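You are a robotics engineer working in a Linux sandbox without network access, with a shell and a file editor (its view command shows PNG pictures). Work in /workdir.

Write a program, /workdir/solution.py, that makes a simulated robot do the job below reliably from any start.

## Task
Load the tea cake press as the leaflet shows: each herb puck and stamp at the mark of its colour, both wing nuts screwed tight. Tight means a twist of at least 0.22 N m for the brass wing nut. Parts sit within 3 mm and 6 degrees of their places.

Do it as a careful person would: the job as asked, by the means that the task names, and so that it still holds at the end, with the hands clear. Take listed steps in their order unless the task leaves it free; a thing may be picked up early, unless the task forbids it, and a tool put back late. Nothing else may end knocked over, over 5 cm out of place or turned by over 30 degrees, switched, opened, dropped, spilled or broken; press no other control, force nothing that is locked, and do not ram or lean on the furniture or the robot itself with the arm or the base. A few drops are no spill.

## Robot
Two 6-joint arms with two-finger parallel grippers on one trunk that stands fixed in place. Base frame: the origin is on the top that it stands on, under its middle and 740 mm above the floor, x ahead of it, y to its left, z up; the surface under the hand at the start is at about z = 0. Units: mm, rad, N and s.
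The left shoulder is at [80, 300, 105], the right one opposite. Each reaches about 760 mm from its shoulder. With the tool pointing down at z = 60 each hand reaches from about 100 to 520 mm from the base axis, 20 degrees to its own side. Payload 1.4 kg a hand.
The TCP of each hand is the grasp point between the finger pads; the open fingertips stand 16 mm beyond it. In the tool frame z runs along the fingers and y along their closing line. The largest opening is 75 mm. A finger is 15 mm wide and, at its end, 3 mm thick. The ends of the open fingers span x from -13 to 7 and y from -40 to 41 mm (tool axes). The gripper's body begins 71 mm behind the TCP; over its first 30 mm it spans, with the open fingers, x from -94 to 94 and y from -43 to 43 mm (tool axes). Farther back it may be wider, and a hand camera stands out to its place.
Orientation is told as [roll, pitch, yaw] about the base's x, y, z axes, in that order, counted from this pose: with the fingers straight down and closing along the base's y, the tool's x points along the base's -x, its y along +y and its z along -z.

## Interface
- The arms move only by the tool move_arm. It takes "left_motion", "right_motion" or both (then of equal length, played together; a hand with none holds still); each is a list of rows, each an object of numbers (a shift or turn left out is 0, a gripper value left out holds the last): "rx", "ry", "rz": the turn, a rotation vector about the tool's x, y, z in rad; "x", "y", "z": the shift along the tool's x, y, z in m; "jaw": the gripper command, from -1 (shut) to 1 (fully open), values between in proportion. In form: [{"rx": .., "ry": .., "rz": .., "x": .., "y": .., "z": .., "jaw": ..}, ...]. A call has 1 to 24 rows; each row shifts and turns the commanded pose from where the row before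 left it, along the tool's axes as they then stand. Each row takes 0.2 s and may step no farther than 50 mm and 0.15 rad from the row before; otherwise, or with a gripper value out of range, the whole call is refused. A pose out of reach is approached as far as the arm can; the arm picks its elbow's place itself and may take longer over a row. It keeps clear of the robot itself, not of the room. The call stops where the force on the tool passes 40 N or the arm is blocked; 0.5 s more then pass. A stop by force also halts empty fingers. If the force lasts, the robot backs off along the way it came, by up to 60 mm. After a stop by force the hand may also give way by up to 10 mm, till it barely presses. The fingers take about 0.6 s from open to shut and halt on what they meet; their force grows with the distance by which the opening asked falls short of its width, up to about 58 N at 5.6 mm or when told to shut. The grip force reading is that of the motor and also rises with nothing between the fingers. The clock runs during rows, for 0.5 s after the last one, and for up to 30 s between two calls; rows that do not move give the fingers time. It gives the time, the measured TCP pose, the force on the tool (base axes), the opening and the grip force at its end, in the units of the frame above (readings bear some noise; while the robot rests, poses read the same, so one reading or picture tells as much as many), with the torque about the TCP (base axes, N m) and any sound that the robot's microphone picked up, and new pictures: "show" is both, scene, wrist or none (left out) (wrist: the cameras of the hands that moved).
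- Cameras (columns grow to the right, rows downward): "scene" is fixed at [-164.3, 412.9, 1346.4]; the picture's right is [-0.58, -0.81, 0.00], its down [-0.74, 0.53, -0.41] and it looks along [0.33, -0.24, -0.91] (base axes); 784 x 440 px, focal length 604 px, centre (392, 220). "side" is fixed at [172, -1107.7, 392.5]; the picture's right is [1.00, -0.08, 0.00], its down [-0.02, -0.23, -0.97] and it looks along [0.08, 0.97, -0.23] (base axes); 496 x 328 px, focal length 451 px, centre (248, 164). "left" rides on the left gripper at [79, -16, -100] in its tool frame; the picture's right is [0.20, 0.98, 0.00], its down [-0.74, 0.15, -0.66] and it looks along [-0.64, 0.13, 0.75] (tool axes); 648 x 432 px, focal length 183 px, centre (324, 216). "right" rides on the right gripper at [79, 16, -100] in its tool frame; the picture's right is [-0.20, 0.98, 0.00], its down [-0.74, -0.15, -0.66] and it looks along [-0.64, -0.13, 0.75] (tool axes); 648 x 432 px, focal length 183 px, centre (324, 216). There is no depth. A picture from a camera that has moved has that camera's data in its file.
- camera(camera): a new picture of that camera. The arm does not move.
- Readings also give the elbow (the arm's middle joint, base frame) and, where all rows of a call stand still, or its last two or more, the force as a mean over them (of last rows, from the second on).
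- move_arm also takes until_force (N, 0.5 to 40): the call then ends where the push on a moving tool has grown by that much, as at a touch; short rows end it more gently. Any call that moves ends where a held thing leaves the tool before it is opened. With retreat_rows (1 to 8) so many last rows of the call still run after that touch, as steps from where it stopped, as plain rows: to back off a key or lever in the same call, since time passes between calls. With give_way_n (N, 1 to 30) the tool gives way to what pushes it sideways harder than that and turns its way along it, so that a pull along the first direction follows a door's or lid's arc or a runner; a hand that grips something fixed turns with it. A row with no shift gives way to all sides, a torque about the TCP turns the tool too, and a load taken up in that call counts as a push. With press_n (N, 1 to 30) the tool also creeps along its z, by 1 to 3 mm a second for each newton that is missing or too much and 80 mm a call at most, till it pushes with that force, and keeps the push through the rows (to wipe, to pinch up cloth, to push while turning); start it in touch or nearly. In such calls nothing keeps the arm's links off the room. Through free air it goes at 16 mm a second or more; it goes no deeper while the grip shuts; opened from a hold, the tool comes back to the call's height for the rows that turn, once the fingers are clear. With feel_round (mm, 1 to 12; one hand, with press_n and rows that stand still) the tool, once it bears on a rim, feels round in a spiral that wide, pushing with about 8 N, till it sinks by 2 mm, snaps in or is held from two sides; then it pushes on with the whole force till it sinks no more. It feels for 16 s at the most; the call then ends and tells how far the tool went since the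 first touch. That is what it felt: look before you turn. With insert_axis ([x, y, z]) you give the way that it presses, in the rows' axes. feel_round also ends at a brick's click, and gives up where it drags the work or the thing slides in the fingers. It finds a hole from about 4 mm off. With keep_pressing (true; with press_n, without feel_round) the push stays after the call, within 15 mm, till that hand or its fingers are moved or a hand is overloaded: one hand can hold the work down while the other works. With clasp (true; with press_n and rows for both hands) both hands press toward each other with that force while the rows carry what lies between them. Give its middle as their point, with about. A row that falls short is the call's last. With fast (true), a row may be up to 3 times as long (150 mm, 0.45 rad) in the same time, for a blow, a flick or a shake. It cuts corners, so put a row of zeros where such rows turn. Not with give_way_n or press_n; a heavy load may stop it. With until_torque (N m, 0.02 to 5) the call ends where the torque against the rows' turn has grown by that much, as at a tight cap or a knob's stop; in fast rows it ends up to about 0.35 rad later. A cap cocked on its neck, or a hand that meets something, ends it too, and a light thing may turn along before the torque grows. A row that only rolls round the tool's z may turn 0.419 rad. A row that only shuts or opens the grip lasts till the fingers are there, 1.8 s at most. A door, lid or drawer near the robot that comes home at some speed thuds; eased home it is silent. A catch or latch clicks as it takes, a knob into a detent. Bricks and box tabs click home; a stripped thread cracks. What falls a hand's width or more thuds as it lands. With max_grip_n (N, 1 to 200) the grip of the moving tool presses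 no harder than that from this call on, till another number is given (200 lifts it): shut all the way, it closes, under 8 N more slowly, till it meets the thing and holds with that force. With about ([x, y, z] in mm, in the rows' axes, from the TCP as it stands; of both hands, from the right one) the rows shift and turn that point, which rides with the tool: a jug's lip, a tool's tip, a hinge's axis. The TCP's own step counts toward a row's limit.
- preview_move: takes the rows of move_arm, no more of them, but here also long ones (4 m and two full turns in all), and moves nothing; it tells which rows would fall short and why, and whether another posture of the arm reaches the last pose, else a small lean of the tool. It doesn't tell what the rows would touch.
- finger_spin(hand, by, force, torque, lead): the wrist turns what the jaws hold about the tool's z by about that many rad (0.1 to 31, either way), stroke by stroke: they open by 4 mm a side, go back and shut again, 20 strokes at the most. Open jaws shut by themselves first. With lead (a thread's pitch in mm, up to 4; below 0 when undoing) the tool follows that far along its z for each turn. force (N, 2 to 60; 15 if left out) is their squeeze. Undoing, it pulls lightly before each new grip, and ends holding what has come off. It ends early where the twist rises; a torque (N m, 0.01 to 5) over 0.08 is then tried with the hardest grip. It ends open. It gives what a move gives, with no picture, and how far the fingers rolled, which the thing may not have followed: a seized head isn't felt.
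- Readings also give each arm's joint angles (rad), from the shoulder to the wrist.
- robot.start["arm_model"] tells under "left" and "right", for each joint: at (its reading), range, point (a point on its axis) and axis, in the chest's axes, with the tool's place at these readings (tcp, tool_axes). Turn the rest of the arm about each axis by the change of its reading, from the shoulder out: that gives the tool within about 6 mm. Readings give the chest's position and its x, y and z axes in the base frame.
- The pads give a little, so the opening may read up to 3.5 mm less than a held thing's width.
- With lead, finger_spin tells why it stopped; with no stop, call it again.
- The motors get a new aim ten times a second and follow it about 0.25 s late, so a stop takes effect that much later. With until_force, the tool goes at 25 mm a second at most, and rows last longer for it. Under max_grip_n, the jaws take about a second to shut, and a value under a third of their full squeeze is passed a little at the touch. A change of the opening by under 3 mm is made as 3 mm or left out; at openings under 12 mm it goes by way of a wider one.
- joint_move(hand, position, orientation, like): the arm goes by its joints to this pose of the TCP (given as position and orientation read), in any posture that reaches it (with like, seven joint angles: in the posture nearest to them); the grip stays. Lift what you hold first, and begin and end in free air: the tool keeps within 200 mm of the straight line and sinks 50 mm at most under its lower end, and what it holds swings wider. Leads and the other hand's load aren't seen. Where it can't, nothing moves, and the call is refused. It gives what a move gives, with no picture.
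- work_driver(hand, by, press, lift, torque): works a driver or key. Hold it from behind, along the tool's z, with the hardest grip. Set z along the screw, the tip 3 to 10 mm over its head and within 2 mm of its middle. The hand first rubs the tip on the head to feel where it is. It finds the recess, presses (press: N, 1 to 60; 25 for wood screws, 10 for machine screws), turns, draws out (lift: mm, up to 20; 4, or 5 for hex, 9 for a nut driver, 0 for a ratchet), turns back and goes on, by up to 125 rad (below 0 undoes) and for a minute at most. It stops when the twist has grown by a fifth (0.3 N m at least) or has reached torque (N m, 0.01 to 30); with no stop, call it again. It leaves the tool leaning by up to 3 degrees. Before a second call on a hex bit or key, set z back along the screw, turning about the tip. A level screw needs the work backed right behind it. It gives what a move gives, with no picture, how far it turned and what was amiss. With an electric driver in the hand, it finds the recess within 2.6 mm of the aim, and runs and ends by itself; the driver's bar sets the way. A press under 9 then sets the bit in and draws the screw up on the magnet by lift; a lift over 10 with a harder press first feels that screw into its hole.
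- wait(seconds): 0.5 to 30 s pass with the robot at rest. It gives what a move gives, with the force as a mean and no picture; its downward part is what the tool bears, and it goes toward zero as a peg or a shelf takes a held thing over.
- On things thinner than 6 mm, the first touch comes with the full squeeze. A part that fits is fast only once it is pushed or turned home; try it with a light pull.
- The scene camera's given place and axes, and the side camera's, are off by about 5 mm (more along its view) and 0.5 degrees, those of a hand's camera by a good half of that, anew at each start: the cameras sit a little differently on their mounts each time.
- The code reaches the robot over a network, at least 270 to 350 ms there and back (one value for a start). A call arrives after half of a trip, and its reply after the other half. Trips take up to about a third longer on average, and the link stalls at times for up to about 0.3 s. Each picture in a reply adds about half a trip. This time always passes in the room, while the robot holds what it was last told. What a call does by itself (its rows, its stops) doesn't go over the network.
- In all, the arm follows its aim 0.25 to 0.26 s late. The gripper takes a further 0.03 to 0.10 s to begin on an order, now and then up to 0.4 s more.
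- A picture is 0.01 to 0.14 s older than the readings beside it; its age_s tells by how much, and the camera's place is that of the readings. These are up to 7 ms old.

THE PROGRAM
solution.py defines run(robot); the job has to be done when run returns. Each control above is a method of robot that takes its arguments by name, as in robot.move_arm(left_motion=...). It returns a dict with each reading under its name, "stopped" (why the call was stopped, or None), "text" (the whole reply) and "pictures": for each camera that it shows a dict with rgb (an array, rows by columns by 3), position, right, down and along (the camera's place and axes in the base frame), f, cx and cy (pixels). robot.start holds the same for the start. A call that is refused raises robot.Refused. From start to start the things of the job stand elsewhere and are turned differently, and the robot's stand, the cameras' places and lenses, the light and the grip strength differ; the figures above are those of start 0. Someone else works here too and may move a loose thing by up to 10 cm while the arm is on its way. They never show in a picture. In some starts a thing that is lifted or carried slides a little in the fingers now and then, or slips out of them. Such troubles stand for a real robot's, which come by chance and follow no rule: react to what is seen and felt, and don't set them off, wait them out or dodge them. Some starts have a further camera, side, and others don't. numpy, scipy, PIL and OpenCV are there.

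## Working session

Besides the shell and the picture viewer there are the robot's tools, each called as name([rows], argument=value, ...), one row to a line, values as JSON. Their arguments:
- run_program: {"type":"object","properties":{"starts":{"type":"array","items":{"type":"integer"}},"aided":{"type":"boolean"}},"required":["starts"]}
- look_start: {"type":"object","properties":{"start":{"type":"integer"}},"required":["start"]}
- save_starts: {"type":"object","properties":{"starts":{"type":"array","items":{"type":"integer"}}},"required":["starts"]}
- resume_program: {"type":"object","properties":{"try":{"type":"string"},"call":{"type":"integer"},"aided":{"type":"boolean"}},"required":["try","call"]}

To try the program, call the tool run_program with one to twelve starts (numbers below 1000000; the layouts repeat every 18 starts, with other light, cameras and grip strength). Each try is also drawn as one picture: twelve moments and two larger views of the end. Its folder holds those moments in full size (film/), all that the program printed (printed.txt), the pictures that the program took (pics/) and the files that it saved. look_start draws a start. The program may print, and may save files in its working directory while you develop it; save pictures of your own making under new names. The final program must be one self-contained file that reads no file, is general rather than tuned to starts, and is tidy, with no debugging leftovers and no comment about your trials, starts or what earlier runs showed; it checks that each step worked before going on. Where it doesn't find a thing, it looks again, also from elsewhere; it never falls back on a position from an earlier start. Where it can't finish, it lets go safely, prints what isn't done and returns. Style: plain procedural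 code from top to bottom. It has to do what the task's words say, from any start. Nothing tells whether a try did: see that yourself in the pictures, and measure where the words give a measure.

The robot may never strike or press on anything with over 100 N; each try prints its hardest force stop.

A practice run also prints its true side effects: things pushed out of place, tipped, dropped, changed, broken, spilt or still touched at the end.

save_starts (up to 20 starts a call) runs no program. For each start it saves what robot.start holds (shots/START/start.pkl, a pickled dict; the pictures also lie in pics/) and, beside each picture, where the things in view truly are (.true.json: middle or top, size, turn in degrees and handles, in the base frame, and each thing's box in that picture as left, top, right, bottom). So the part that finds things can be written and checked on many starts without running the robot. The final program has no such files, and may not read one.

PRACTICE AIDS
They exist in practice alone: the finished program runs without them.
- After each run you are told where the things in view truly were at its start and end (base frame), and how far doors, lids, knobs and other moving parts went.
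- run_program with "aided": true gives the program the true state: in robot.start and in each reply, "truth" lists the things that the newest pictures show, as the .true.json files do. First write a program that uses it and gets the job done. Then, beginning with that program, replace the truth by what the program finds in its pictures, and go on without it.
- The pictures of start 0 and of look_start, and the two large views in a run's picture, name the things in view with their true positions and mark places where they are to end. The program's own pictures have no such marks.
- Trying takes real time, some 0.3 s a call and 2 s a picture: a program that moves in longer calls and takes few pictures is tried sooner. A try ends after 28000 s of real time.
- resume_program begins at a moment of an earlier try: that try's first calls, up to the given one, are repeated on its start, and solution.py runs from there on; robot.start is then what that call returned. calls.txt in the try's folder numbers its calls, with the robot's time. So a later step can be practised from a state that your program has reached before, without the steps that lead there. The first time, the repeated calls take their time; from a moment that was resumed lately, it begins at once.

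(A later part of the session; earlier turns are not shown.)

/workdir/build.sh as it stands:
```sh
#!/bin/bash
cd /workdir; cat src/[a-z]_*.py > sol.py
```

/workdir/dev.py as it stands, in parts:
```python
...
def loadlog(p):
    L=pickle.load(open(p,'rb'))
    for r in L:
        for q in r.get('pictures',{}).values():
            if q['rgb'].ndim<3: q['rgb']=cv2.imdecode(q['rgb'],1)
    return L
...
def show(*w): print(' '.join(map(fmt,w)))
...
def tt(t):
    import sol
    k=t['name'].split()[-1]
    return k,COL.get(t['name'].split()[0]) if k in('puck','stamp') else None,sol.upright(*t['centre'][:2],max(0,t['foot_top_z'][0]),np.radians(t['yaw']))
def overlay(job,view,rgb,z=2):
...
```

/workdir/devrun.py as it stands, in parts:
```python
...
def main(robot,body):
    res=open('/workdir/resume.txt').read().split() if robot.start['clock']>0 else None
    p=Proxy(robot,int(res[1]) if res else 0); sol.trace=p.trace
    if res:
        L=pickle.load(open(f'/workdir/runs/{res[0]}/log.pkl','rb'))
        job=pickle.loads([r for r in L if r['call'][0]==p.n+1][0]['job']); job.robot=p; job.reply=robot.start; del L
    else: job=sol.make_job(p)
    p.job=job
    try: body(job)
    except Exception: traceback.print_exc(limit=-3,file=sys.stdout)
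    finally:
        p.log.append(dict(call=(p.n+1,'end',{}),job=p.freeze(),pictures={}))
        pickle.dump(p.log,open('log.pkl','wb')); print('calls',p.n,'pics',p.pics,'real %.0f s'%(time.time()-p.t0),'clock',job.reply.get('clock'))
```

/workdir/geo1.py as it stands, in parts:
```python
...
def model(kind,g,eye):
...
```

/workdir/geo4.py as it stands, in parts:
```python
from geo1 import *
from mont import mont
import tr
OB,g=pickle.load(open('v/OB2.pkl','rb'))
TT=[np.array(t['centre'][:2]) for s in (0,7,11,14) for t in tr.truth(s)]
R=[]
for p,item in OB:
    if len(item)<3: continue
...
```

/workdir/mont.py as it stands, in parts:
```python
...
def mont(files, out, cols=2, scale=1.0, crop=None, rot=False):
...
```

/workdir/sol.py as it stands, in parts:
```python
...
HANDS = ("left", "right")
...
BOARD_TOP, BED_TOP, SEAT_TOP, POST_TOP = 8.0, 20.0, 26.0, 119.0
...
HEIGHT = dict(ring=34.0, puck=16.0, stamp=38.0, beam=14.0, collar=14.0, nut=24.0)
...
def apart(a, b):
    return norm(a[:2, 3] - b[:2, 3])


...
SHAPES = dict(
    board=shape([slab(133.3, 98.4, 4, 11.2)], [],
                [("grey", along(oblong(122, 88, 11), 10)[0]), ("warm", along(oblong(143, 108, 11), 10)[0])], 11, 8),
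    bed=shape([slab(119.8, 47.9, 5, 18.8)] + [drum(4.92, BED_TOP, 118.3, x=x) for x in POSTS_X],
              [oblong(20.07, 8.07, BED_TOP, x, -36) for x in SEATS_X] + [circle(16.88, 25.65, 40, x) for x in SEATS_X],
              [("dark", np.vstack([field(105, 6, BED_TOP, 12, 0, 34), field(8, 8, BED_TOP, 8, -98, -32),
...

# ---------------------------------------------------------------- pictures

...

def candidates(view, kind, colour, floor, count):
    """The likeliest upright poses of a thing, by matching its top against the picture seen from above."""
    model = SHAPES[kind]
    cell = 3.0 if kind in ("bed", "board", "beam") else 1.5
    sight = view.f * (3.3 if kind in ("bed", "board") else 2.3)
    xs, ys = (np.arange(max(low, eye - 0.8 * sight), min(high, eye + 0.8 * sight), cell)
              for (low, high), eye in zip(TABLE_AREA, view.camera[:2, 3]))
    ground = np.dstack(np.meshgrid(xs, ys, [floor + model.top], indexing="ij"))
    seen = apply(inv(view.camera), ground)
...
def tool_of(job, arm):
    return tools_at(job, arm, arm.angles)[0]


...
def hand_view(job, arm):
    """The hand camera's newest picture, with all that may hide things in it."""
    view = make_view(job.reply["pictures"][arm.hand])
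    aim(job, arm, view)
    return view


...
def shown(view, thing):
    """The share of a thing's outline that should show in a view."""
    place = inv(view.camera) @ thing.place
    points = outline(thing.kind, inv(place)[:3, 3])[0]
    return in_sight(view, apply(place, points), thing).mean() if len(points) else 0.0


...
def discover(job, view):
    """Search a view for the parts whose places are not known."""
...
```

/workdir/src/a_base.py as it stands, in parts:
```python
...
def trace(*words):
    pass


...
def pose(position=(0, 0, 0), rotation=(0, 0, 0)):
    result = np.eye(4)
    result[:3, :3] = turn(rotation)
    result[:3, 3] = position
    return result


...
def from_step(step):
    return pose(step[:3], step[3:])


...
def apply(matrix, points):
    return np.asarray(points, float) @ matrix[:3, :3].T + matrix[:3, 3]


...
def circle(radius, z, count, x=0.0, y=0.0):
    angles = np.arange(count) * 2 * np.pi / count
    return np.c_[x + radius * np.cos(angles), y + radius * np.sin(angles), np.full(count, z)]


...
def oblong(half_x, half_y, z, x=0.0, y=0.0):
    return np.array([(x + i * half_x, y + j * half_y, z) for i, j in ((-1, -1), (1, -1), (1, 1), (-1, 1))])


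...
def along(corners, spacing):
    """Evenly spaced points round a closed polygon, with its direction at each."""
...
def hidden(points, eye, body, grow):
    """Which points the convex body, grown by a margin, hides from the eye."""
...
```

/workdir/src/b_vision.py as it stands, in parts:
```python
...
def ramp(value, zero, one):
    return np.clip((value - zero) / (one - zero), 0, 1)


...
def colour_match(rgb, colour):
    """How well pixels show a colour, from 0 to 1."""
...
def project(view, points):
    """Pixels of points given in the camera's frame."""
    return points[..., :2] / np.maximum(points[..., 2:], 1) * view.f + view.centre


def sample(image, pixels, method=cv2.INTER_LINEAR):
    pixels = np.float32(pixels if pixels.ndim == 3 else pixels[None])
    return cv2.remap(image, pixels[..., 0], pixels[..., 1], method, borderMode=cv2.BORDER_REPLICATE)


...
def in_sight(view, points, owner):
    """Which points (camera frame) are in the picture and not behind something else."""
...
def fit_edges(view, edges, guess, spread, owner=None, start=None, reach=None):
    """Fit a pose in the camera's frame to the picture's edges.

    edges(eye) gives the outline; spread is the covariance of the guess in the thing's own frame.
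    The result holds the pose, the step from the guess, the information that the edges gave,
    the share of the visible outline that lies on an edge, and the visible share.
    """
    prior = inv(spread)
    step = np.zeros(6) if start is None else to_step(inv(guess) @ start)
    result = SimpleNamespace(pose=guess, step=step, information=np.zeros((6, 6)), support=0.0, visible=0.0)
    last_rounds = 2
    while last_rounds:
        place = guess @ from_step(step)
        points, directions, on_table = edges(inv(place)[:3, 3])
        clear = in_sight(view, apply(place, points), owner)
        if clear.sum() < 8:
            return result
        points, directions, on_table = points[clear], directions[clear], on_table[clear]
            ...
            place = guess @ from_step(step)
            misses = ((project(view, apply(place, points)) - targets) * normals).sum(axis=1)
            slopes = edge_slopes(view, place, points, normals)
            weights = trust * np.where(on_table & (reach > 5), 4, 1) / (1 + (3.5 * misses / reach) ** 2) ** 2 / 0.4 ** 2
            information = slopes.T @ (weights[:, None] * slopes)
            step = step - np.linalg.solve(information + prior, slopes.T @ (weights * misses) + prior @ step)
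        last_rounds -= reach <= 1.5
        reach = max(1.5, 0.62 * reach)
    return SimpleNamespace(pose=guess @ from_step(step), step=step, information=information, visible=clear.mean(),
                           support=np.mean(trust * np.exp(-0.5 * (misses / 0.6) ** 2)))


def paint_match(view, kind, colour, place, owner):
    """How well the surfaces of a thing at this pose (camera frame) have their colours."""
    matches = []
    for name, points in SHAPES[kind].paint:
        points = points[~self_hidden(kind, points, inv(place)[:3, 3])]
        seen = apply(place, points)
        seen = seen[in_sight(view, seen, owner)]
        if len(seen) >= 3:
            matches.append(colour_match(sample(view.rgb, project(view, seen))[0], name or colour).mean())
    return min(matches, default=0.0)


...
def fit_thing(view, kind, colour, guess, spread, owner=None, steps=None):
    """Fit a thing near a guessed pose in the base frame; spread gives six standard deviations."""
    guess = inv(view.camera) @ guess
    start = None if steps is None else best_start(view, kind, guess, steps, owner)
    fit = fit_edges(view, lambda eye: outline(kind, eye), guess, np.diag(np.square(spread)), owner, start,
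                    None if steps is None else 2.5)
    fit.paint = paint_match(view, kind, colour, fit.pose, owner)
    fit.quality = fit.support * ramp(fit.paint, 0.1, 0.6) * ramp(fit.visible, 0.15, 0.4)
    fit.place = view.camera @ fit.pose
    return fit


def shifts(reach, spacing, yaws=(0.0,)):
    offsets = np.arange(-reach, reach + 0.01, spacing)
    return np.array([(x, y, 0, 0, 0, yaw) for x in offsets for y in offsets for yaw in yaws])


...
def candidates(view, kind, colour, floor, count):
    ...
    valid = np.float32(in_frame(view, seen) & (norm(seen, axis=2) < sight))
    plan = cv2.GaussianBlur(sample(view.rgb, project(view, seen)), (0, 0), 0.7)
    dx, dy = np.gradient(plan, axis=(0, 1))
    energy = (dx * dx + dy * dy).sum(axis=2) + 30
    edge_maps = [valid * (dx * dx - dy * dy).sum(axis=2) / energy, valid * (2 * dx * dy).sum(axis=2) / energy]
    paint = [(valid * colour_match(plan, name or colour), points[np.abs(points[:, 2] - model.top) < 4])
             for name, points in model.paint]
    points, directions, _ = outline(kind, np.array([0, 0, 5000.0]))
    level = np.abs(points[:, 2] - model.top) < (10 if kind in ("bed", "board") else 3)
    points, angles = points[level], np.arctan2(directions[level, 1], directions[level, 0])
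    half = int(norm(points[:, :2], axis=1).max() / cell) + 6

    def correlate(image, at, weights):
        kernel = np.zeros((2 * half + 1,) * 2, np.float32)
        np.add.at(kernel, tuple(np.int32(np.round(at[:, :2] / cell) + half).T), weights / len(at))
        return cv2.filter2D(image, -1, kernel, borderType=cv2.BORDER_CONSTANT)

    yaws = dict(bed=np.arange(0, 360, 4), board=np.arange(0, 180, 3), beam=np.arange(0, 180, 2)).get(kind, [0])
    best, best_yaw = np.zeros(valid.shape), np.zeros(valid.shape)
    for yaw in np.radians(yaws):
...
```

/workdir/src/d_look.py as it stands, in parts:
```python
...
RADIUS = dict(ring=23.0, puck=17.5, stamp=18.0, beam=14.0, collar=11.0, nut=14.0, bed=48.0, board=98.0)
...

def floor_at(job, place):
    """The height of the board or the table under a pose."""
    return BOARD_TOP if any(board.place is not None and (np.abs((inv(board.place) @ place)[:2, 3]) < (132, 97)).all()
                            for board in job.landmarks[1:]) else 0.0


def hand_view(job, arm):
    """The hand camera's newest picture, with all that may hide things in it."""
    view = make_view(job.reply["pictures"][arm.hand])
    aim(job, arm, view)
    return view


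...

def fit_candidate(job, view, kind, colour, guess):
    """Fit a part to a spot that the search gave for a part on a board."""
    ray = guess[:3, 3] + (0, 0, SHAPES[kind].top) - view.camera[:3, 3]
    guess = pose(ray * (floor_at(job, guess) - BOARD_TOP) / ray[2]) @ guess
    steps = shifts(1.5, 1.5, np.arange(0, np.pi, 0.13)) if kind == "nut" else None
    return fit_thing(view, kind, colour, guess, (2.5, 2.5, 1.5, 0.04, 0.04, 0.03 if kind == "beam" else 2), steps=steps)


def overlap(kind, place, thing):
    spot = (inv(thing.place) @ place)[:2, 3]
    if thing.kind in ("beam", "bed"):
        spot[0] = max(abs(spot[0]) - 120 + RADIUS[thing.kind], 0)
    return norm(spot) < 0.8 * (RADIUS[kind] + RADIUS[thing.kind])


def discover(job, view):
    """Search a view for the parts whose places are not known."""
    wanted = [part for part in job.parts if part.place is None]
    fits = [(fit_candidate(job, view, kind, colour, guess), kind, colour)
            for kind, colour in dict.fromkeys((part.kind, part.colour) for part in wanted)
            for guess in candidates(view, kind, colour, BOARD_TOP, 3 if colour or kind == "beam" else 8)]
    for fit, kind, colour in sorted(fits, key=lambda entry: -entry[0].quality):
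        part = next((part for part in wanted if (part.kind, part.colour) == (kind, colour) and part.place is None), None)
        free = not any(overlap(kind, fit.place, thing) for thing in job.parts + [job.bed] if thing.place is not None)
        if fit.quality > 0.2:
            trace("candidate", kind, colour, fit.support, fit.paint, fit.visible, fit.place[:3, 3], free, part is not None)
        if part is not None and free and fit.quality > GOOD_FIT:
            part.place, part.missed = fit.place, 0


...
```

run_program(starts=[1,2,3,5,8,11], aided=true)

```text
start 1: the program ran to its end; ended at 31 s after 9 calls; force stops 0; side effects: none; picture: runs/005_start1/film.png
truly, at the start (base frame, mm): press bed middle [317.0, 130.0, 59.0], turned -160.0 degrees; mould ring middle [298.0, 506.0, 25.0], turned -114.0 degrees; hawthorn puck middle [304.0, 339.0, 16.0], turned 67.0 degrees; red stamp middle [366.0, -141.0, 27.0], turned 35.0 degrees; mould ring middle [265.0, 430.0, 25.0], turned -114.0 degrees; chrysanthemum puck middle [363.0, 477.0, 16.0], turned -114.0 degrees; yellow stamp middle [398.0, -237.0, 27.0], turned -37.0 degrees; mould ring middle [231.0, 354.0, 25.0], turned -114.0 degrees; mint puck middle [330.0, 402.0, 16.0], turned -114.0 degrees; green stamp middle [366.0, -80.0, 27.0], turned -145.0 degrees; press beam middle [386.0, 376.0, 15.0], turned -114.0 degrees; black collar middle [220.0, -98.0, 15.0], turned 153.0 degrees; black collar middle [313.0, -162.0, 15.0], turned 63.0 degrees; brass wing nut middle [276.0, -81.0, 20.0], turned 73.0 degrees; brass wing nut middle [327.0, -228.0, 20.0], turned 169.0 degrees; mould board middle [320.0, 406.0, 6.0], turned -114.0 degrees
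truly, at the end (base frame, mm): press bed middle [317.0, 130.0, 59.0], turned -160.0 degrees; mould ring middle [298.0, 506.0, 25.0], turned -114.0 degrees; hawthorn puck middle [304.0, 339.0, 16.0], turned 67.0 degrees; red stamp middle [366.0, -141.0, 27.0], turned 35.0 degrees; mould ring middle [265.0, 430.0, 25.0], turned -114.0 degrees; chrysanthemum puck middle [363.0, 477.0, 16.0], turned -114.0 degrees; yellow stamp middle [398.0, -237.0, 27.0], turned -37.0 degrees; mould ring middle [231.0, 354.0, 25.0], turned -114.0 degrees; mint puck middle [330.0, 402.0, 16.0], turned -114.0 degrees; green stamp middle [366.0, -80.0, 27.0], turned -145.0 degrees; press beam middle [386.0, 376.0, 15.0], turned -114.0 degrees; black collar middle [220.0, -98.0, 15.0], turned 153.0 degrees; black collar middle [313.0, -162.0, 15.0], turned 63.0 degrees; brass wing nut middle [276.0, -81.0, 20.0], turned 73.0 degrees; brass wing nut middle [327.0, -228.0, 20.0], turned 169.0 degrees; mould board middle [320.0, 406.0, 6.0], turned -114.0 degrees
[]
calls 9 pics 11 real 33 s clock 31.1

start 2: the program ran to its end; ended at 30 s after 8 calls; force stops 0; side effects: none; picture: runs/005_start2/film.png
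truly, at the start (base frame, mm): press bed middle [257.0, 182.0, 59.0], turned 135.0 degrees; mould ring middle [242.0, 566.0, 25.0], turned 9.0 degrees; hawthorn puck middle [318.0, 437.0, 16.0], turned -169.0 degrees; red stamp middle [319.0, -144.0, 27.0], turned -20.0 degrees; mould ring middle [236.0, 495.0, 25.0], turned -83.0 degrees; chrysanthemum puck middle [296.0, 586.0, 16.0], turned -83.0 degrees; yellow stamp middle [338.0, -222.0, 27.0], turned -95.0 degrees; mould ring middle [246.0, 412.0, 25.0], turned -83.0 degrees; mint puck middle [314.0, 513.0, 16.0], turned -34.0 degrees; green stamp middle [364.0, -67.0, 27.0], turned 142.0 degrees; press beam middle [368.0, 511.0, 15.0], turned -83.0 degrees; black collar middle [292.0, -92.0, 15.0], turned 70.0 degrees; black collar middle [209.0, -164.0, 15.0], turned 155.0 degrees; brass wing nut middle [263.0, -44.0, 20.0], turned 175.0 degrees; brass wing nut middle [264.0, -235.0, 20.0], turned 39.0 degrees; mould board middle [296.0, 502.0, 6.0], turned -83.0 degrees
truly, at the end (base frame, mm): press bed middle [257.0, 182.0, 59.0], turned 135.0 degrees; mould ring middle [242.0, 566.0, 25.0], turned 9.0 degrees; hawthorn puck middle [318.0, 437.0, 16.0], turned -169.0 degrees; red stamp middle [319.0, -144.0, 27.0], turned -20.0 degrees; mould ring middle [236.0, 495.0, 25.0], turned -83.0 degrees; chrysanthemum puck middle [296.0, 586.0, 16.0], turned -83.0 degrees; yellow stamp middle [338.0, -222.0, 27.0], turned -95.0 degrees; mould ring middle [246.0, 412.0, 25.0], turned -83.0 degrees; mint puck middle [314.0, 513.0, 16.0], turned -34.0 degrees; green stamp middle [364.0, -67.0, 27.0], turned 142.0 degrees; press beam middle [368.0, 511.0, 15.0], turned -83.0 degrees; black collar middle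 [292.0, -92.0, 15.0], turned 70.0 degrees; black collar middle [209.0, -164.0, 15.0], turned 155.0 degrees; brass wing nut middle [263.0, -44.0, 20.0], turned 175.0 degrees; brass wing nut middle [264.0, -235.0, 20.0], turned 39.0 degrees; mould board middle [296.0, 502.0, 6.0], turned -83.0 degrees
[]
calls 8 pics 11 real 27 s clock 29.4

start 3: the program ran to its end; ended at 29 s after 8 calls; force stops 0; side effects: none; picture: runs/005_start3/film.png
truly, at the start (base frame, mm): press bed middle [279.0, 140.0, 59.0], turned -3.0 degrees; mould ring middle [234.0, 441.0, 25.0], turned -90.0 degrees; hawthorn puck middle [305.0, 275.0, 16.0], turned -90.0 degrees; red stamp middle [367.0, -192.0, 27.0], turned -95.0 degrees; mould ring middle [234.0, 358.0, 25.0], turned -90.0 degrees; chrysanthemum puck middle [307.0, 460.0, 16.0], turned 160.0 degrees; yellow stamp middle [311.0, -324.0, 27.0], turned 49.0 degrees; mould ring middle [234.0, 275.0, 25.0], turned -90.0 degrees; mint puck middle [307.0, 367.0, 16.0], turned 77.0 degrees; green stamp middle [341.0, -138.0, 27.0], turned -90.0 degrees; press beam middle [367.0, 358.0, 15.0], turned -90.0 degrees; black collar middle [277.0, -213.0, 15.0], turned -128.0 degrees; black collar middle [404.0, -239.0, 7.0], turned 180.0 degrees; brass wing nut middle [283.0, -105.0, 20.0], turned 150.0 degrees; brass wing nut middle [236.0, -307.0, 20.0], turned 102.0 degrees; mould board middle [294.0, 358.0, 6.0], turned -90.0 degrees
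truly, at the end (base frame, mm): press bed middle [279.0, 140.0, 59.0], turned -3.0 degrees; mould ring middle [234.0, 441.0, 25.0], turned -90.0 degrees; hawthorn puck middle [305.0, 275.0, 16.0], turned -90.0 degrees; red stamp middle [367.0, -192.0, 27.0], turned -95.0 degrees; mould ring middle [234.0, 358.0, 25.0], turned -90.0 degrees; chrysanthemum puck middle [307.0, 460.0, 16.0], turned 160.0 degrees; yellow stamp middle [311.0, -324.0, 27.0], turned 49.0 degrees; mould ring middle [234.0, 275.0, 25.0], turned -90.0 degrees; mint puck middle [307.0, 367.0, 16.0], turned 77.0 degrees; green stamp middle [341.0, -138.0, 27.0], turned -90.0 degrees; press beam middle [367.0, 358.0, 15.0], turned -90.0 degrees; black collar middle [277.0, -213.0, 15.0], turned -128.0 degrees; black collar middle [404.0, -239.0, 7.0], turned 180.0 degrees; brass wing nut middle [283.0, -105.0, 20.0], turned 150.0 degrees; brass wing nut middle [236.0, -307.0, 20.0], turned 102.0 degrees; mould board middle [294.0, 358.0, 6.0], turned -90.0 degrees
[('nut', None)]
calls 8 pics 11 real 31 s clock 29.1

start 5: the program ran to its end; ended at 30 s after 8 calls; force stops 0; side effects: none; picture: runs/005_start5/film.png
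truly, at the start (base frame, mm): press bed middle [234.0, 87.0, 59.0], turned 159.0 degrees; mould ring middle [281.0, 481.0, 25.0], turned -105.0 degrees; hawthorn puck middle [324.0, 324.0, 16.0], turned 78.0 degrees; red stamp middle [309.0, -235.0, 27.0], turned 26.0 degrees; mould ring middle [259.0, 401.0, 25.0], turned -105.0 degrees; chrysanthemum puck middle [342.0, 469.0, 16.0], turned 85.0 degrees; yellow stamp middle [346.0, -286.0, 27.0], turned -83.0 degrees; mould ring middle [237.0, 321.0, 25.0], turned -105.0 degrees; mint puck middle [327.0, 382.0, 16.0], turned -105.0 degrees; green stamp middle [303.0, -134.0, 27.0], turned -57.0 degrees; press beam middle [387.0, 366.0, 15.0], turned -105.0 degrees; black collar middle [215.0, -196.0, 15.0], turned 96.0 degrees; black collar middle [362.0, -232.0, 15.0], turned -86.0 degrees; brass wing nut middle [236.0, -106.0, 20.0], turned -5.0 degrees; brass wing nut middle [284.0, -292.0, 20.0], turned 15.0 degrees; mould board middle [317.0, 385.0, 6.0], turned -105.0 degrees
truly, at the end (base frame, mm): press bed middle [234.0, 87.0, 59.0], turned 159.0 degrees; mould ring middle [281.0, 481.0, 25.0], turned -105.0 degrees; hawthorn puck middle [324.0, 324.0, 16.0], turned 78.0 degrees; red stamp middle [309.0, -235.0, 27.0], turned 26.0 degrees; mould ring middle [259.0, 401.0, 25.0], turned -105.0 degrees; chrysanthemum puck middle [342.0, 469.0, 16.0], turned 85.0 degrees; yellow stamp middle [346.0, -286.0, 27.0], turned -83.0 degrees; mould ring middle [237.0, 321.0, 25.0], turned -105.0 degrees; mint puck middle [327.0, 382.0, 16.0], turned -105.0 degrees; green stamp middle [303.0, -134.0, 27.0], turned -57.0 degrees; press beam middle [387.0, 366.0, 15.0], turned -105.0 degrees; black collar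 middle [215.0, -196.0, 15.0], turned 96.0 degrees; black collar middle [362.0, -232.0, 15.0], turned -86.0 degrees; brass wing nut middle [236.0, -106.0, 20.0], turned -5.0 degrees; brass wing nut middle [284.0, -292.0, 20.0], turned 15.0 degrees; mould board middle [317.0, 385.0, 6.0], turned -105.0 degrees
[('ring', None), ('stamp', 'red')]
calls 8 pics 11 real 32 s clock 29.4

start 8: the program ran to its end; ended at 31 s after 8 calls; force stops 0; side effects: none; picture: runs/005_start8/film.png
truly, at the start (base frame, mm): press bed middle [218.0, 80.0, 59.0], turned -25.0 degrees; mould ring middle [181.0, 445.0, 25.0], turned -90.0 degrees; hawthorn puck middle [246.0, 297.0, 16.0], turned 17.0 degrees; red stamp middle [271.0, -236.0, 27.0], turned -73.0 degrees; mould ring middle [179.0, 340.0, 25.0], turned -1.0 degrees; chrysanthemum puck middle [259.0, 429.0, 16.0], turned -37.0 degrees; yellow stamp middle [299.0, -317.0, 27.0], turned -86.0 degrees; mould ring middle [172.0, 255.0, 25.0], turned -56.0 degrees; mint puck middle [252.0, 362.0, 16.0], turned -90.0 degrees; green stamp middle [265.0, -142.0, 27.0], turned 82.0 degrees; press beam middle [314.0, 362.0, 15.0], turned -90.0 degrees; black collar middle [169.0, -218.0, 15.0], turned -9.0 degrees; black collar middle [278.0, -356.0, 15.0], turned 4.0 degrees; brass wing nut middle [176.0, -133.0, 20.0], turned 167.0 degrees; brass wing nut middle [207.0, -307.0, 20.0], turned -130.0 degrees; stamp board middle [243.0, -240.0, 6.0], turned -86.0 degrees
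truly, at the end (base frame, mm): press bed middle [218.0, 80.0, 59.0], turned -25.0 degrees; mould ring middle [181.0, 445.0, 25.0], turned -90.0 degrees; hawthorn puck middle [246.0, 297.0, 16.0], turned 17.0 degrees; red stamp middle [271.0, -236.0, 27.0], turned -73.0 degrees; mould ring middle [179.0, 340.0, 25.0], turned -1.0 degrees; chrysanthemum puck middle [259.0, 429.0, 16.0], turned -37.0 degrees; yellow stamp middle [299.0, -317.0, 27.0], turned -86.0 degrees; mould ring middle [172.0, 255.0, 25.0], turned -56.0 degrees; mint puck middle [252.0, 362.0, 16.0], turned -90.0 degrees; green stamp middle [265.0, -142.0, 27.0], turned 82.0 degrees; press beam middle [314.0, 362.0, 15.0], turned -90.0 degrees; black collar middle [169.0, -218.0, 15.0], turned -9.0 degrees; black collar middle [278.0, -356.0, 15.0], turned 4.0 degrees; brass wing nut middle [176.0, -133.0, 20.0], turned 167.0 degrees; brass wing nut middle [207.0, -307.0, 20.0], turned -130.0 degrees; stamp board middle [243.0, -240.0, 6.0], turned -86.0 degrees
[]
calls 8 pics 11 real 28 s clock 31.2

start 11: the program ran to its end; ended at 38 s after 9 calls; force stops 0; side effects: none; picture: runs/005_start11/film.png
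truly, at the start (base frame, mm): press bed middle [171.0, 103.0, 59.0], turned 179.0 degrees; mould ring middle [208.0, 464.0, 25.0], turned -101.0 degrees; hawthorn puck middle [247.0, 287.0, 16.0], turned -101.0 degrees; red stamp middle [286.0, -140.0, 27.0], turned -98.0 degrees; mould ring middle [202.0, 400.0, 25.0], turned 154.0 degrees; chrysanthemum puck middle [278.0, 450.0, 16.0], turned -101.0 degrees; yellow stamp middle [304.0, -202.0, 27.0], turned 108.0 degrees; mould ring middle [177.0, 300.0, 25.0], turned -101.0 degrees; mint puck middle [262.0, 369.0, 16.0], turned -101.0 degrees; green stamp middle [306.0, -44.0, 27.0], turned -18.0 degrees; press beam middle [323.0, 357.0, 15.0], turned -101.0 degrees; black collar middle [156.0, -145.0, 15.0], turned -50.0 degrees; black collar middle [245.0, -234.0, 15.0], turned -67.0 degrees; brass wing nut middle [202.0, -83.0, 20.0], turned -139.0 degrees; brass wing nut middle [144.0, -269.0, 14.0], turned 36.0 degrees; press leaflet middle [503.0, -133.0, 133.0], turned -91.0 degrees
truly, at the end (base frame, mm): press bed middle [171.0, 103.0, 59.0], turned 179.0 degrees; mould ring middle [208.0, 464.0, 25.0], turned -101.0 degrees; hawthorn puck middle [247.0, 287.0, 16.0], turned -101.0 degrees; red stamp middle [286.0, -140.0, 27.0], turned -98.0 degrees; mould ring middle [202.0, 400.0, 25.0], turned 154.0 degrees; chrysanthemum puck middle [278.0, 450.0, 16.0], turned -101.0 degrees; yellow stamp middle [304.0, -202.0, 27.0], turned 108.0 degrees; mould ring middle [177.0, 300.0, 25.0], turned -101.0 degrees; mint puck middle [262.0, 369.0, 16.0], turned -101.0 degrees; green stamp middle [306.0, -44.0, 27.0], turned -18.0 degrees; press beam middle [323.0, 357.0, 15.0], turned -101.0 degrees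; black collar middle [156.0, -145.0, 15.0], turned -50.0 degrees; black collar middle [245.0, -234.0, 15.0], turned -67.0 degrees; brass wing nut middle [202.0, -83.0, 20.0], turned -139.0 degrees; brass wing nut middle [144.0, -269.0, 14.0], turned 36.0 degrees; stamp board middle [237.0, -133.0, 6.0], turned -98.0 degrees
[('nut', None)]
calls 9 pics 11 real 37 s clock 37.2
```

```bash
cd /workdir; cat > t_disc.py <<'EOF'
import sys,glob,sol,collections,time
from sol import *
from dev import *
def views(d):
    L=loadlog(d+'/log.pkl'); T=[tt(t) for t in L[0]['truth']]
    for r,nx in zip(L[1:],L[2:]):
        for h in HANDS:
            if h in r['pictures']:
                job=pickle.loads(nx['job']); job.reply=r
                yield job,job.arms[HANDS.index(h)],r,T
hit=collections.defaultdict(list); bad=[]; miss=[]; t0=time.time(); n=0
for d in sorted(glob.glob(sys.argv[1])):
    for job,arm,r,T in views(d):
        for p in job.parts: p.place=None
        v=hand_view(job,arm); log=[]; sol.trace=lambda *w: log.append(w); discover(job,v); n+=1
        used=set()
        for p in job.parts:
            if p.place is None: continue
            c=[(apart(t[2],p.place),i) for i,t in enumerate(T) if t[:2]==(p.kind,p.colour)]
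            w=[w for w in log if w[0]=='candidate' and w[1]==p.kind and norm(w[6]-p.place[:3,3])<.01][0]
            if min(c)[0]<22: hit[p.kind].append(w[3]); used.add(min(c)[1])
            else: bad.append((d[-7:],r['call'][0],p.kind,p.colour,w[3],w[4],w[5],p.place[:3,3],min(c)[0]))
        for i,t in enumerate(T):
            if t[0] in HEIGHT and i not in used and apart(t[2],tool_of(job,arm))<130 and shown(v,SimpleNamespace(kind=t[0],place=t[2]))>.97: miss.append((d[-7:],r['call'][0],t[0],t[1],t[2][:3,3]))
for k,q in hit.items(): print(k,len(q),np.percentile(q,[0,5,25,50]))
for b in bad: show('BAD',*b)
for b in miss: show('MISS',*b)
print(n,(time.time()-t0)/n)
EOF
python t_disc.py 'runs/005*'
```

```text
ring 47 [0.55 0.57 0.66 0.74]
puck 62 [0.76 0.82 0.92 0.96]
beam 19 [0.65 0.7  0.73 0.77]
stamp 24 [0.78 0.79 0.81 0.84]
collar 39 [0.65 0.72 0.86 0.89]
nut 31 [0.45 0.5  0.67 0.86]
BAD _start1 2 beam None 0.74 0.95 0.78 [488.6 -84.3 1.6] 471.63
BAD _start1 4 ring None 0.49 0.98 0.82 [519.2 144.0 0.2] 356.58
BAD _start1 4 nut None 0.47 1.00 0.78 [374.0 482.0 8.4] 571.46
BAD _start1 5 puck red 0.82 0.81 0.53 [371.0 -138.2 9.1] 481.89
BAD _start1 5 puck green 0.99 0.44 0.41 [371.1 -76.8 8.0] 480.54
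BAD _start1 5 beam None 0.50 0.96 1.00 [240.3 -192.5 7.3] 586.89
BAD _start1 7 beam None 0.65 0.92 0.76 [486.6 -87.8 3.0] 474.61
BAD start11 2 ring None 0.50 0.99 1.00 [421.4 11.4 -0.2] 378.18
BAD start11 2 puck red 0.77 0.80 1.00 [280.4 -141.1 9.9] 429.41
BAD start11 2 puck yellow 0.77 0.95 1.00 [298.6 -201.3 9.5] 651.64
BAD start11 2 puck green 0.81 0.75 1.00 [300.7 -45.8 8.4] 416.62
BAD start11 2 beam None 0.56 0.98 0.76 [403.9 -248.1 2.1] 610.47
BAD start11 4 puck green 0.91 0.66 1.00 [304.5 -41.7 8.1] 412.94
BAD start11 5 ring None 0.46 0.62 1.00 [428.6 -95.9 -0.3] 469.12
BAD start11 5 puck red 0.78 0.78 1.00 [280.4 -141.4 8.6] 429.67
BAD start11 5 puck yellow 0.77 0.92 1.00 [298.1 -201.9 9.1] 652.20
BAD start11 5 puck green 0.83 0.72 0.50 [300.2 -45.7 7.8] 416.44
BAD start11 5 beam None 0.47 0.93 1.00 [148.8 -117.5 7.5] 505.49
BAD start11 7 puck yellow 0.76 0.88 1.00 [297.4 -199.1 9.6] 649.41
BAD start11 7 puck green 0.88 0.64 0.84 [300.2 -43.9 9.5] 414.69
BAD start11 7 beam None 0.63 0.94 0.94 [403.4 -228.2 2.6] 590.66
BAD start11 9 beam None 0.81 0.99 0.79 [311.2 314.0 5.0] 44.64
BAD _start2 2 puck red 0.77 0.79 1.00 [319.2 -144.8 8.6] 581.83
BAD _start2 2 puck green 0.80 0.73 1.00 [362.0 -68.0 8.2] 583.01
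BAD _start2 2 beam None 0.58 0.99 0.80 [459.8 -45.4 -0.1] 563.90
BAD _start2 3 beam None 0.46 1.00 0.92 [291.1 376.3 9.1] 155.10
BAD _start2 4 ring None 0.50 0.70 1.00 [462.5 -146.7 0.5] 599.15
BAD _start2 4 puck red 0.77 0.80 1.00 [317.7 -143.9 8.7] 580.86
BAD _start2 4 puck yellow 0.79 0.96 1.00 [335.0 -220.8 9.8] 807.73
BAD _start2 4 beam None 0.50 0.96 1.00 [207.0 -141.9 11.4] 672.48
BAD _start2 6 ring None 0.55 1.00 0.80 [476.1 27.4 -0.7] 448.18
BAD _start2 6 puck green 0.87 0.64 0.93 [362.1 -69.1 8.2] 584.07
BAD _start2 6 beam None 0.55 0.94 0.92 [459.5 -190.6 1.5] 707.51
BAD _start3 2 puck red 0.78 0.74 1.00 [366.7 -193.2 8.9] 472.25
BAD _start3 2 puck green 0.81 0.65 0.89 [340.7 -140.0 9.1] 508.16
BAD _start3 2 beam None 0.63 0.96 0.76 [482.9 -128.3 1.7] 499.93
BAD _start3 3 nut None 0.48 0.66 0.53 [329.1 -117.8 8.4] 47.86
BAD _start3 4 puck yellow 0.75 0.90 1.00 [311.6 -322.9 9.2] 782.89
BAD _start3 4 puck green 0.79 0.73 1.00 [340.6 -138.9 8.1] 506.97
BAD _start3 6 puck red 0.81 0.77 0.84 [366.3 -192.1 9.6] 471.13
BAD _start3 6 puck green 0.78 0.60 1.00 [341.4 -138.9 8.6] 507.03
BAD _start5 2 puck red 0.76 0.71 1.00 [308.4 -236.5 8.9] 560.67
BAD _start5 2 puck yellow 0.75 0.90 1.00 [344.9 -286.1 9.0] 755.08
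BAD _start5 2 puck green 0.74 0.61 1.00 [302.0 -136.3 8.4] 518.89
BAD _start5 2 beam None 0.46 0.99 1.00 [203.8 -226.2 22.0] 619.92
BAD _start5 4 puck red 0.76 0.76 1.00 [307.8 -235.6 8.4] 559.80
BAD _start5 4 puck yellow 0.78 0.86 1.00 [343.5 -285.7 9.1] 754.69
BAD _start5 4 puck green 0.77 0.69 1.00 [301.9 -135.5 8.3] 518.14
BAD _start5 4 beam None 0.58 0.96 0.72 [461.8 -302.1 1.9] 672.24
BAD _start5 6 ring None 0.49 1.00 1.00 [478.6 -44.0 0.1] 437.67
BAD _start5 6 puck red 0.75 0.66 1.00 [307.2 -236.1 8.6] 560.38
BAD _start5 6 puck yellow 0.77 0.83 1.00 [342.8 -285.9 9.1] 754.94
BAD _start5 6 puck green 0.77 0.65 1.00 [300.8 -136.5 9.6] 519.15
BAD _start5 6 beam None 0.56 0.95 0.76 [461.5 -267.5 2.2] 637.83
BAD _start5 8 collar None 0.46 0.71 0.76 [250.7 342.4 7.7] 539.58
BAD _start8 1 ring None 0.45 1.00 1.00 [413.9 103.6 -0.2] 285.34
BAD _start8 3 beam None 0.47 0.98 0.68 [413.7 57.9 -0.4] 320.03
BAD _start8 3 collar None 0.67 0.89 1.00 [452.5 103.1 -0.1] 428.33
BAD _start8 3 collar None 0.60 0.89 0.49 [457.2 -23.6 -1.2] 347.65
BAD _start8 4 beam None 0.45 1.00 0.95 [229.5 -484.6 0.7] 850.82
BAD _start8 6 ring None 0.49 0.70 1.00 [411.0 -63.0 0.6] 397.78
BAD _start8 6 beam None 0.55 0.87 0.98 [317.8 -245.5 5.5] 607.49
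MISS _start1 5 nut None [327.0 -228.0 8.0]
MISS start11 2 stamp red [286.0 -140.0 8.0]
MISS start11 2 stamp yellow [304.0 -202.0 8.0]
MISS start11 2 stamp green [306.0 -44.0 8.0]
MISS start11 5 stamp red [286.0 -140.0 8.0]
MISS start11 5 stamp yellow [304.0 -202.0 8.0]
MISS _start2 2 stamp red [319.0 -144.0 8.0]
MISS _start2 2 stamp green [364.0 -67.0 8.0]
MISS _start2 4 stamp red [319.0 -144.0 8.0]
MISS _start2 4 stamp yellow [338.0 -222.0 8.0]
MISS _start3 2 stamp red [367.0 -192.0 8.0]
MISS _start3 2 nut None [283.0 -105.0 8.0]
MISS _start3 2 nut None [236.0 -307.0 8.0]
MISS _start3 4 stamp yellow [311.0 -324.0 8.0]
MISS _start3 4 nut None [236.0 -307.0 8.0]
MISS _start3 6 stamp green [341.0 -138.0 8.0]
MISS _start3 6 nut None [283.0 -105.0 8.0]
MISS _start5 2 stamp red [309.0 -235.0 8.0]
MISS _start5 2 stamp yellow [346.0 -286.0 8.0]
MISS _start5 2 stamp green [303.0 -134.0 8.0]
MISS _start5 4 stamp red [309.0 -235.0 8.0]
MISS _start5 4 stamp yellow [346.0 -286.0 8.0]
MISS _start5 6 stamp red [309.0 -235.0 8.0]
MISS _start5 6 stamp green [303.0 -134.0 8.0]
MISS _start8 6 nut None [176.0 -133.0 8.0]
42 1.7820335569835843
```

```bash
cd /workdir; python - <<'EOF'
s=open('src/b_vision.py').read()
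s=s.replace('''    the share of the visible outline that lies on an edge, and the visible share.''','''    the visible share of the outline, the share of that which lies on an edge (support), and the
    same share for the outline's worst direction (weakest).''')
s=s.replace("support=0.0, visible=0.0)","support=0.0, weakest=0.0, visible=0.0)")
old=s[s.index("    return SimpleNamespace(pose=guess @ from_step(step), step=step"):s.index("def paint_match")]
s=s.replace(old,'''    agreed, flat = trust * np.exp(-0.5 * (misses / 0.6) ** 2), directions[:, :2]
    shares = np.linalg.eigvals(np.linalg.solve(flat.T @ flat + np.eye(2), flat.T @ (agreed[:, None] * flat))).real
    return SimpleNamespace(pose=guess @ from_step(step), step=step, information=information, visible=clear.mean(),
                           support=agreed.mean(), weakest=shares.min())


''')
s=s.replace("fit.quality = fit.support *","fit.quality = fit.weakest *")
s=s.replace('''    level = np.abs(points[:, 2] - model.top) < (10 if kind in ("bed", "board") else 3)
''','''    level = np.abs(points[:, 2] - model.top) < (10 if kind in ("bed", "board") else 3)
    if kind == "nut":
        level &= norm(points[:, :2], axis=1) < 11
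''')
open('src/b_vision.py','w').write(s)
s=open('src/d_look.py').read()
old=s[s.index("def floor_at"):s.index("def hand_view")]
s=s.replace(old,'''def floor_under(job, points):
    """The height of the table, the board or the bed under each point."""
    heights = np.zeros(len(points))
    for landmark in job.landmarks:
        half, top = ((120, 48), BED_TOP) if landmark is job.bed else ((133, 98), BOARD_TOP)
        if landmark.place is not None:
            heights[(np.abs(apply(inv(landmark.place), points)[:, :2]) < half).all(axis=1)] = top
    return heights


def floor_at(job, place):
    return floor_under(job, place[None, :3, 3])[0]


''')
old=s[s.index("def fit_candidate"):s.index("def overlap")]
s=s.replace(old,'''def ground_match(job, view, kind, place):
    """How well the ground round a part looks like the table, board or bed that should be there."""
    points = apply(place, along(oblong(128, 24, 0), 10)[0] if kind == "beam" else circle(RADIUS[kind] + 8, 0, 24))
    points[:, 2] = floor_under(job, points)
    eye = apply(inv(place), view.camera[:3, 3])
    points = points[~np.any([hidden(apply(inv(place), points), eye, body, 2) for body in SHAPES[kind].solids], axis=0)]
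    seen = apply(inv(view.camera), points)
    clear = in_sight(view, seen, None)
    if clear.sum() < 4:
        return 0.0
    rgb = sample(view.rgb, project(view, seen[clear]))[0]
    wood, coloured = colour_match(rgb, "warm"), colour_match(rgb, "coloured")
    return np.mean(np.where(points[clear, 2] == 0, wood, (1 - wood) * (1 - coloured)))


def fit_candidate(job, view, kind, colour, guess):
    """Fit a part to a spot that the search gave for a part on a board."""
    ray = guess[:3, 3] + (0, 0, SHAPES[kind].top) - view.camera[:3, 3]
    guess = pose(ray * (floor_at(job, guess) - BOARD_TOP) / ray[2]) @ guess
    steps = shifts(3, 1.5, np.arange(0, np.pi, 0.13)) if kind == "nut" else None
    fit = fit_thing(view, kind, colour, guess, (3, 3, 1.5, 0.04, 0.04, 0.03 if kind == "beam" else 2), steps=steps)
    fit.ground = ground_match(job, view, kind, fit.place)
    fit.quality *= ramp(fit.ground, 0.3, 0.6)
    return fit


''')
s=s.replace('trace("candidate", kind, colour, fit.support, fit.paint, fit.visible, fit.place[:3, 3], free, part is not None)','trace("candidate", kind, colour, fit.quality, fit.paint, fit.visible, fit.place[:3, 3], free, part is not None, fit.ground)')
s=s.replace('key=lambda entry: -entry[0].quality)','key=lambda entry: -entry[0].quality - 0.2 * (entry[1] == "stamp"))')
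open('src/d_look.py','w').write(s)
EOF
./build.sh; python t_disc.py 'runs/005*'
```

```text
ring 46 [0.47 0.55 0.61 0.71]
puck 61 [0.69 0.74 0.86 0.89]
beam 18 [0.45 0.47 0.58 0.72]
stamp 47 [0.46 0.48 0.57 0.66]
collar 39 [0.54 0.59 0.77 0.81]
nut 28 [0.48 0.55 0.71 0.84]
BAD _start1 2 ring None 0.48 0.79 1.00 [493.6 -30.3 0.6] 465.45
BAD _start1 2 beam None 0.47 0.95 0.78 [488.5 -85.1 1.8] 472.31
BAD _start1 4 nut None 0.53 0.68 1.00 [282.0 -59.2 8.1] 22.56
BAD _start1 5 beam None 0.45 0.96 1.00 [240.6 -193.0 7.5] 587.32
BAD _start1 7 beam None 0.57 0.92 0.76 [486.8 -87.9 2.9] 474.72
BAD _start1 9 stamp yellow 0.59 0.63 0.91 [366.2 485.0 6.2] 722.67
BAD start11 4 puck green 0.83 0.66 1.00 [304.5 -41.7 8.1] 412.92
BAD _start2 4 ring None 0.53 0.70 1.00 [463.0 -146.9 0.3] 599.52
BAD _start2 4 beam None 0.47 0.96 1.00 [207.0 -142.0 11.2] 672.60
BAD _start2 6 ring None 0.55 1.00 0.80 [476.0 27.3 -0.4] 448.24
BAD _start3 2 puck red 0.55 0.74 1.00 [366.9 -193.1 8.5] 472.21
BAD _start3 2 beam None 0.61 0.95 0.76 [483.2 -128.4 1.4] 500.05
BAD _start3 3 nut None 0.49 0.71 0.85 [303.6 452.2 8.7] 557.61
BAD _start5 2 puck red 0.55 0.71 1.00 [308.1 -236.3 9.5] 560.51
BAD _start5 2 puck yellow 0.52 0.90 1.00 [344.9 -286.1 9.0] 755.08
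BAD _start5 4 puck red 0.53 0.76 1.00 [307.8 -235.6 8.4] 559.81
BAD _start5 4 puck yellow 0.55 0.86 1.00 [343.7 -285.7 8.9] 754.72
BAD _start5 6 puck green 0.53 0.64 1.00 [301.0 -136.5 9.4] 519.11
BAD _start8 6 ring None 0.45 0.68 1.00 [411.7 -62.8 0.7] 398.04
BAD _start8 6 beam None 0.50 0.86 0.98 [317.8 -245.3 5.7] 607.36
BAD _start8 6 nut None 0.52 0.86 0.88 [207.9 21.5 19.7] 157.78
MISS _start1 2 nut None [327.0 -228.0 8.0]
MISS _start1 5 nut None [327.0 -228.0 8.0]
MISS _start1 7 nut None [276.0 -81.0 8.0]
MISS _start3 2 stamp red [367.0 -192.0 8.0]
MISS _start3 2 nut None [283.0 -105.0 8.0]
MISS _start3 2 nut None [236.0 -307.0 8.0]
MISS _start3 4 nut None [236.0 -307.0 8.0]
MISS _start3 6 nut None [283.0 -105.0 8.0]
MISS _start5 2 stamp red [309.0 -235.0 8.0]
MISS _start5 2 stamp yellow [346.0 -286.0 8.0]
MISS _start5 4 stamp red [309.0 -235.0 8.0]
MISS _start5 4 stamp yellow [346.0 -286.0 8.0]
MISS _start5 6 stamp green [303.0 -134.0 8.0]
MISS _start8 6 nut None [176.0 -133.0 8.0]
MISS _start8 7 ring None [179.0 340.0 8.0]
42 1.923894689196632
```

```bash
cd /workdir; python - <<'EOF'
s=open('src/b_vision.py').read()
s=s.replace('''    agreed, flat = trust * np.exp(-0.5 * (misses / 0.6) ** 2), directions[:, :2]
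''','''    over, lengthwise = (norm(sample(view.light, targets + way) - sample(view.light, targets - way), axis=2)[0]
                        for way in (normals, tangents))
    agreed = trust * np.exp(-0.5 * (misses / 0.8) ** 2) * ramp(lengthwise / (over + 1e-6), 0.6, 0.25)
    flat = directions[:, :2]
''')
s=s.replace("fit.quality = fit.weakest * ramp(fit.paint, 0.1, 0.6)","fit.quality = (fit.support + fit.weakest) / 2 * ramp(fit.paint, 0.3, 0.85)")
open('src/b_vision.py','w').write(s)
s=open('t_disc.py').read()
s=s.replace("else: bad.append(","else: ims.append(crop(v,r,arm,p)); bad.append(").replace("hit=coll","""import mont
ims=[];mims=[]
def crop(v,r,arm,p):
    im=overlay(SimpleNamespace(parts=[p],landmarks=[]),v,r['pictures'][arm.hand]['rgb'],3)
    u=(project(v,apply(inv(v.camera)@p.place,[0,0,13]))*3).astype(int).clip(0,[1940,1290]); im=cv2.copyMakeBorder(im,130,130,130,130,0); return im[u[1]:u[1]+260,u[0]:u[0]+260]
hit=coll""").replace(">.97: miss.append(",">.97: mims.append(crop(v,r,arm,SimpleNamespace(kind=t[0],place=t[2]))); miss.append(")
s+="mont.mont((ims+mims)[:24],'v/m.png',6)\n"
open('t_disc.py','w').write(s)
EOF
./build.sh; python t_disc.py 'runs/005*'
```

```text
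ring 47 [0.51 0.55 0.61 0.68]
puck 62 [0.69 0.72 0.87 0.92]
beam 20 [0.5  0.53 0.59 0.63]
stamp 19 [0.48 0.49 0.56 0.61]
collar 36 [0.64 0.68 0.82 0.84]
nut 21 [0.47 0.47 0.58 0.7 ]
BAD _start1 5 puck red 0.56 0.80 0.51 [371.0 -138.2 9.0] 481.87
BAD _start1 5 puck yellow 0.64 0.95 1.00 [402.6 -232.6 10.0] 710.68
BAD start11 2 puck red 0.58 0.80 1.00 [280.6 -141.1 9.6] 429.38
BAD start11 2 puck yellow 0.58 0.95 1.00 [298.7 -201.3 9.4] 651.67
BAD start11 2 puck green 0.49 0.74 1.00 [300.6 -45.8 8.4] 416.59
BAD start11 4 puck green 0.49 0.66 1.00 [304.5 -41.7 8.1] 412.92
BAD start11 5 puck red 0.54 0.78 1.00 [280.4 -141.4 8.6] 429.66
BAD start11 5 puck yellow 0.58 0.92 1.00 [298.3 -201.9 8.9] 652.19
BAD start11 5 puck green 0.48 0.72 0.50 [300.2 -45.7 7.9] 416.43
BAD start11 7 puck green 0.46 0.64 0.84 [300.3 -43.9 9.3] 414.65
BAD _start2 2 puck red 0.56 0.79 1.00 [319.0 -144.7 8.7] 581.74
BAD _start2 2 puck yellow 0.62 0.93 1.00 [338.0 -221.0 9.7] 808.10
BAD _start2 2 puck green 0.49 0.73 1.00 [362.0 -68.0 8.2] 583.01
BAD _start2 4 puck red 0.57 0.80 1.00 [317.6 -143.8 8.7] 580.85
BAD _start2 4 puck yellow 0.61 0.96 1.00 [335.1 -220.8 9.7] 807.75
BAD _start2 4 beam None 0.48 0.96 1.00 [207.0 -142.0 11.2] 672.60
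BAD _start2 6 puck red 0.49 0.74 1.00 [316.0 -144.1 10.1] 581.13
BAD _start3 2 puck red 0.48 0.74 1.00 [366.9 -193.1 8.5] 472.21
BAD _start3 2 puck yellow 0.59 0.93 1.00 [312.2 -323.7 9.4] 783.77
BAD _start3 2 beam None 0.54 0.95 0.76 [483.2 -128.4 1.4] 500.05
BAD _start3 4 puck yellow 0.61 0.91 1.00 [311.8 -322.9 9.1] 782.95
BAD _start3 4 puck green 0.49 0.73 1.00 [340.6 -138.8 8.1] 506.96
BAD _start3 4 beam None 0.45 1.00 1.00 [206.1 -231.4 18.6] 610.95
BAD _start3 6 puck red 0.53 0.77 0.84 [366.6 -192.1 9.3] 471.18
BAD _start5 2 puck red 0.48 0.71 1.00 [308.1 -236.3 9.5] 560.51
BAD _start5 2 puck yellow 0.62 0.90 1.00 [344.9 -286.1 9.0] 755.08
BAD _start5 4 puck red 0.53 0.76 1.00 [307.8 -235.6 8.4] 559.81
BAD _start5 4 puck yellow 0.62 0.86 1.00 [343.7 -285.7 8.9] 754.72
BAD _start5 4 puck green 0.46 0.70 1.00 [301.9 -135.6 8.4] 518.20
BAD _start5 6 puck yellow 0.63 0.85 1.00 [342.8 -286.0 9.0] 755.04
MISS _start1 2 nut None [327.0 -228.0 8.0]
MISS _start1 5 stamp yellow [398.0 -237.0 8.0]
MISS _start1 5 nut None [327.0 -228.0 8.0]
MISS _start1 7 nut None [276.0 -81.0 8.0]
MISS start11 2 stamp red [286.0 -140.0 8.0]
MISS start11 2 stamp yellow [304.0 -202.0 8.0]
MISS start11 2 stamp green [306.0 -44.0 8.0]
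MISS start11 5 stamp red [286.0 -140.0 8.0]
MISS start11 5 stamp yellow [304.0 -202.0 8.0]
MISS _start2 2 stamp red [319.0 -144.0 8.0]
MISS _start2 2 stamp yellow [338.0 -222.0 8.0]
MISS _start2 2 stamp green [364.0 -67.0 8.0]
MISS _start2 4 stamp red [319.0 -144.0 8.0]
MISS _start2 4 stamp yellow [338.0 -222.0 8.0]
MISS _start2 6 stamp red [319.0 -144.0 8.0]
MISS _start3 2 stamp red [367.0 -192.0 8.0]
MISS _start3 2 stamp yellow [311.0 -324.0 8.0]
MISS _start3 2 collar None [404.0 -239.0 0.0]
MISS _start3 2 nut None [283.0 -105.0 8.0]
MISS _start3 2 nut None [236.0 -307.0 8.0]
MISS _start3 4 stamp yellow [311.0 -324.0 8.0]
MISS _start3 4 nut None [236.0 -307.0 8.0]
MISS _start3 6 stamp green [341.0 -138.0 8.0]
MISS _start3 6 nut None [283.0 -105.0 8.0]
MISS _start5 2 stamp red [309.0 -235.0 8.0]
MISS _start5 2 stamp yellow [346.0 -286.0 8.0]
MISS _start5 2 stamp green [303.0 -134.0 8.0]
MISS _start5 4 stamp red [309.0 -235.0 8.0]
MISS _start5 4 stamp yellow [346.0 -286.0 8.0]
MISS _start5 4 nut None [284.0 -292.0 8.0]
MISS _start5 6 stamp red [309.0 -235.0 8.0]
MISS _start5 6 stamp green [303.0 -134.0 8.0]
MISS _start8 6 nut None [176.0 -133.0 8.0]
42 1.9886366696584792
```

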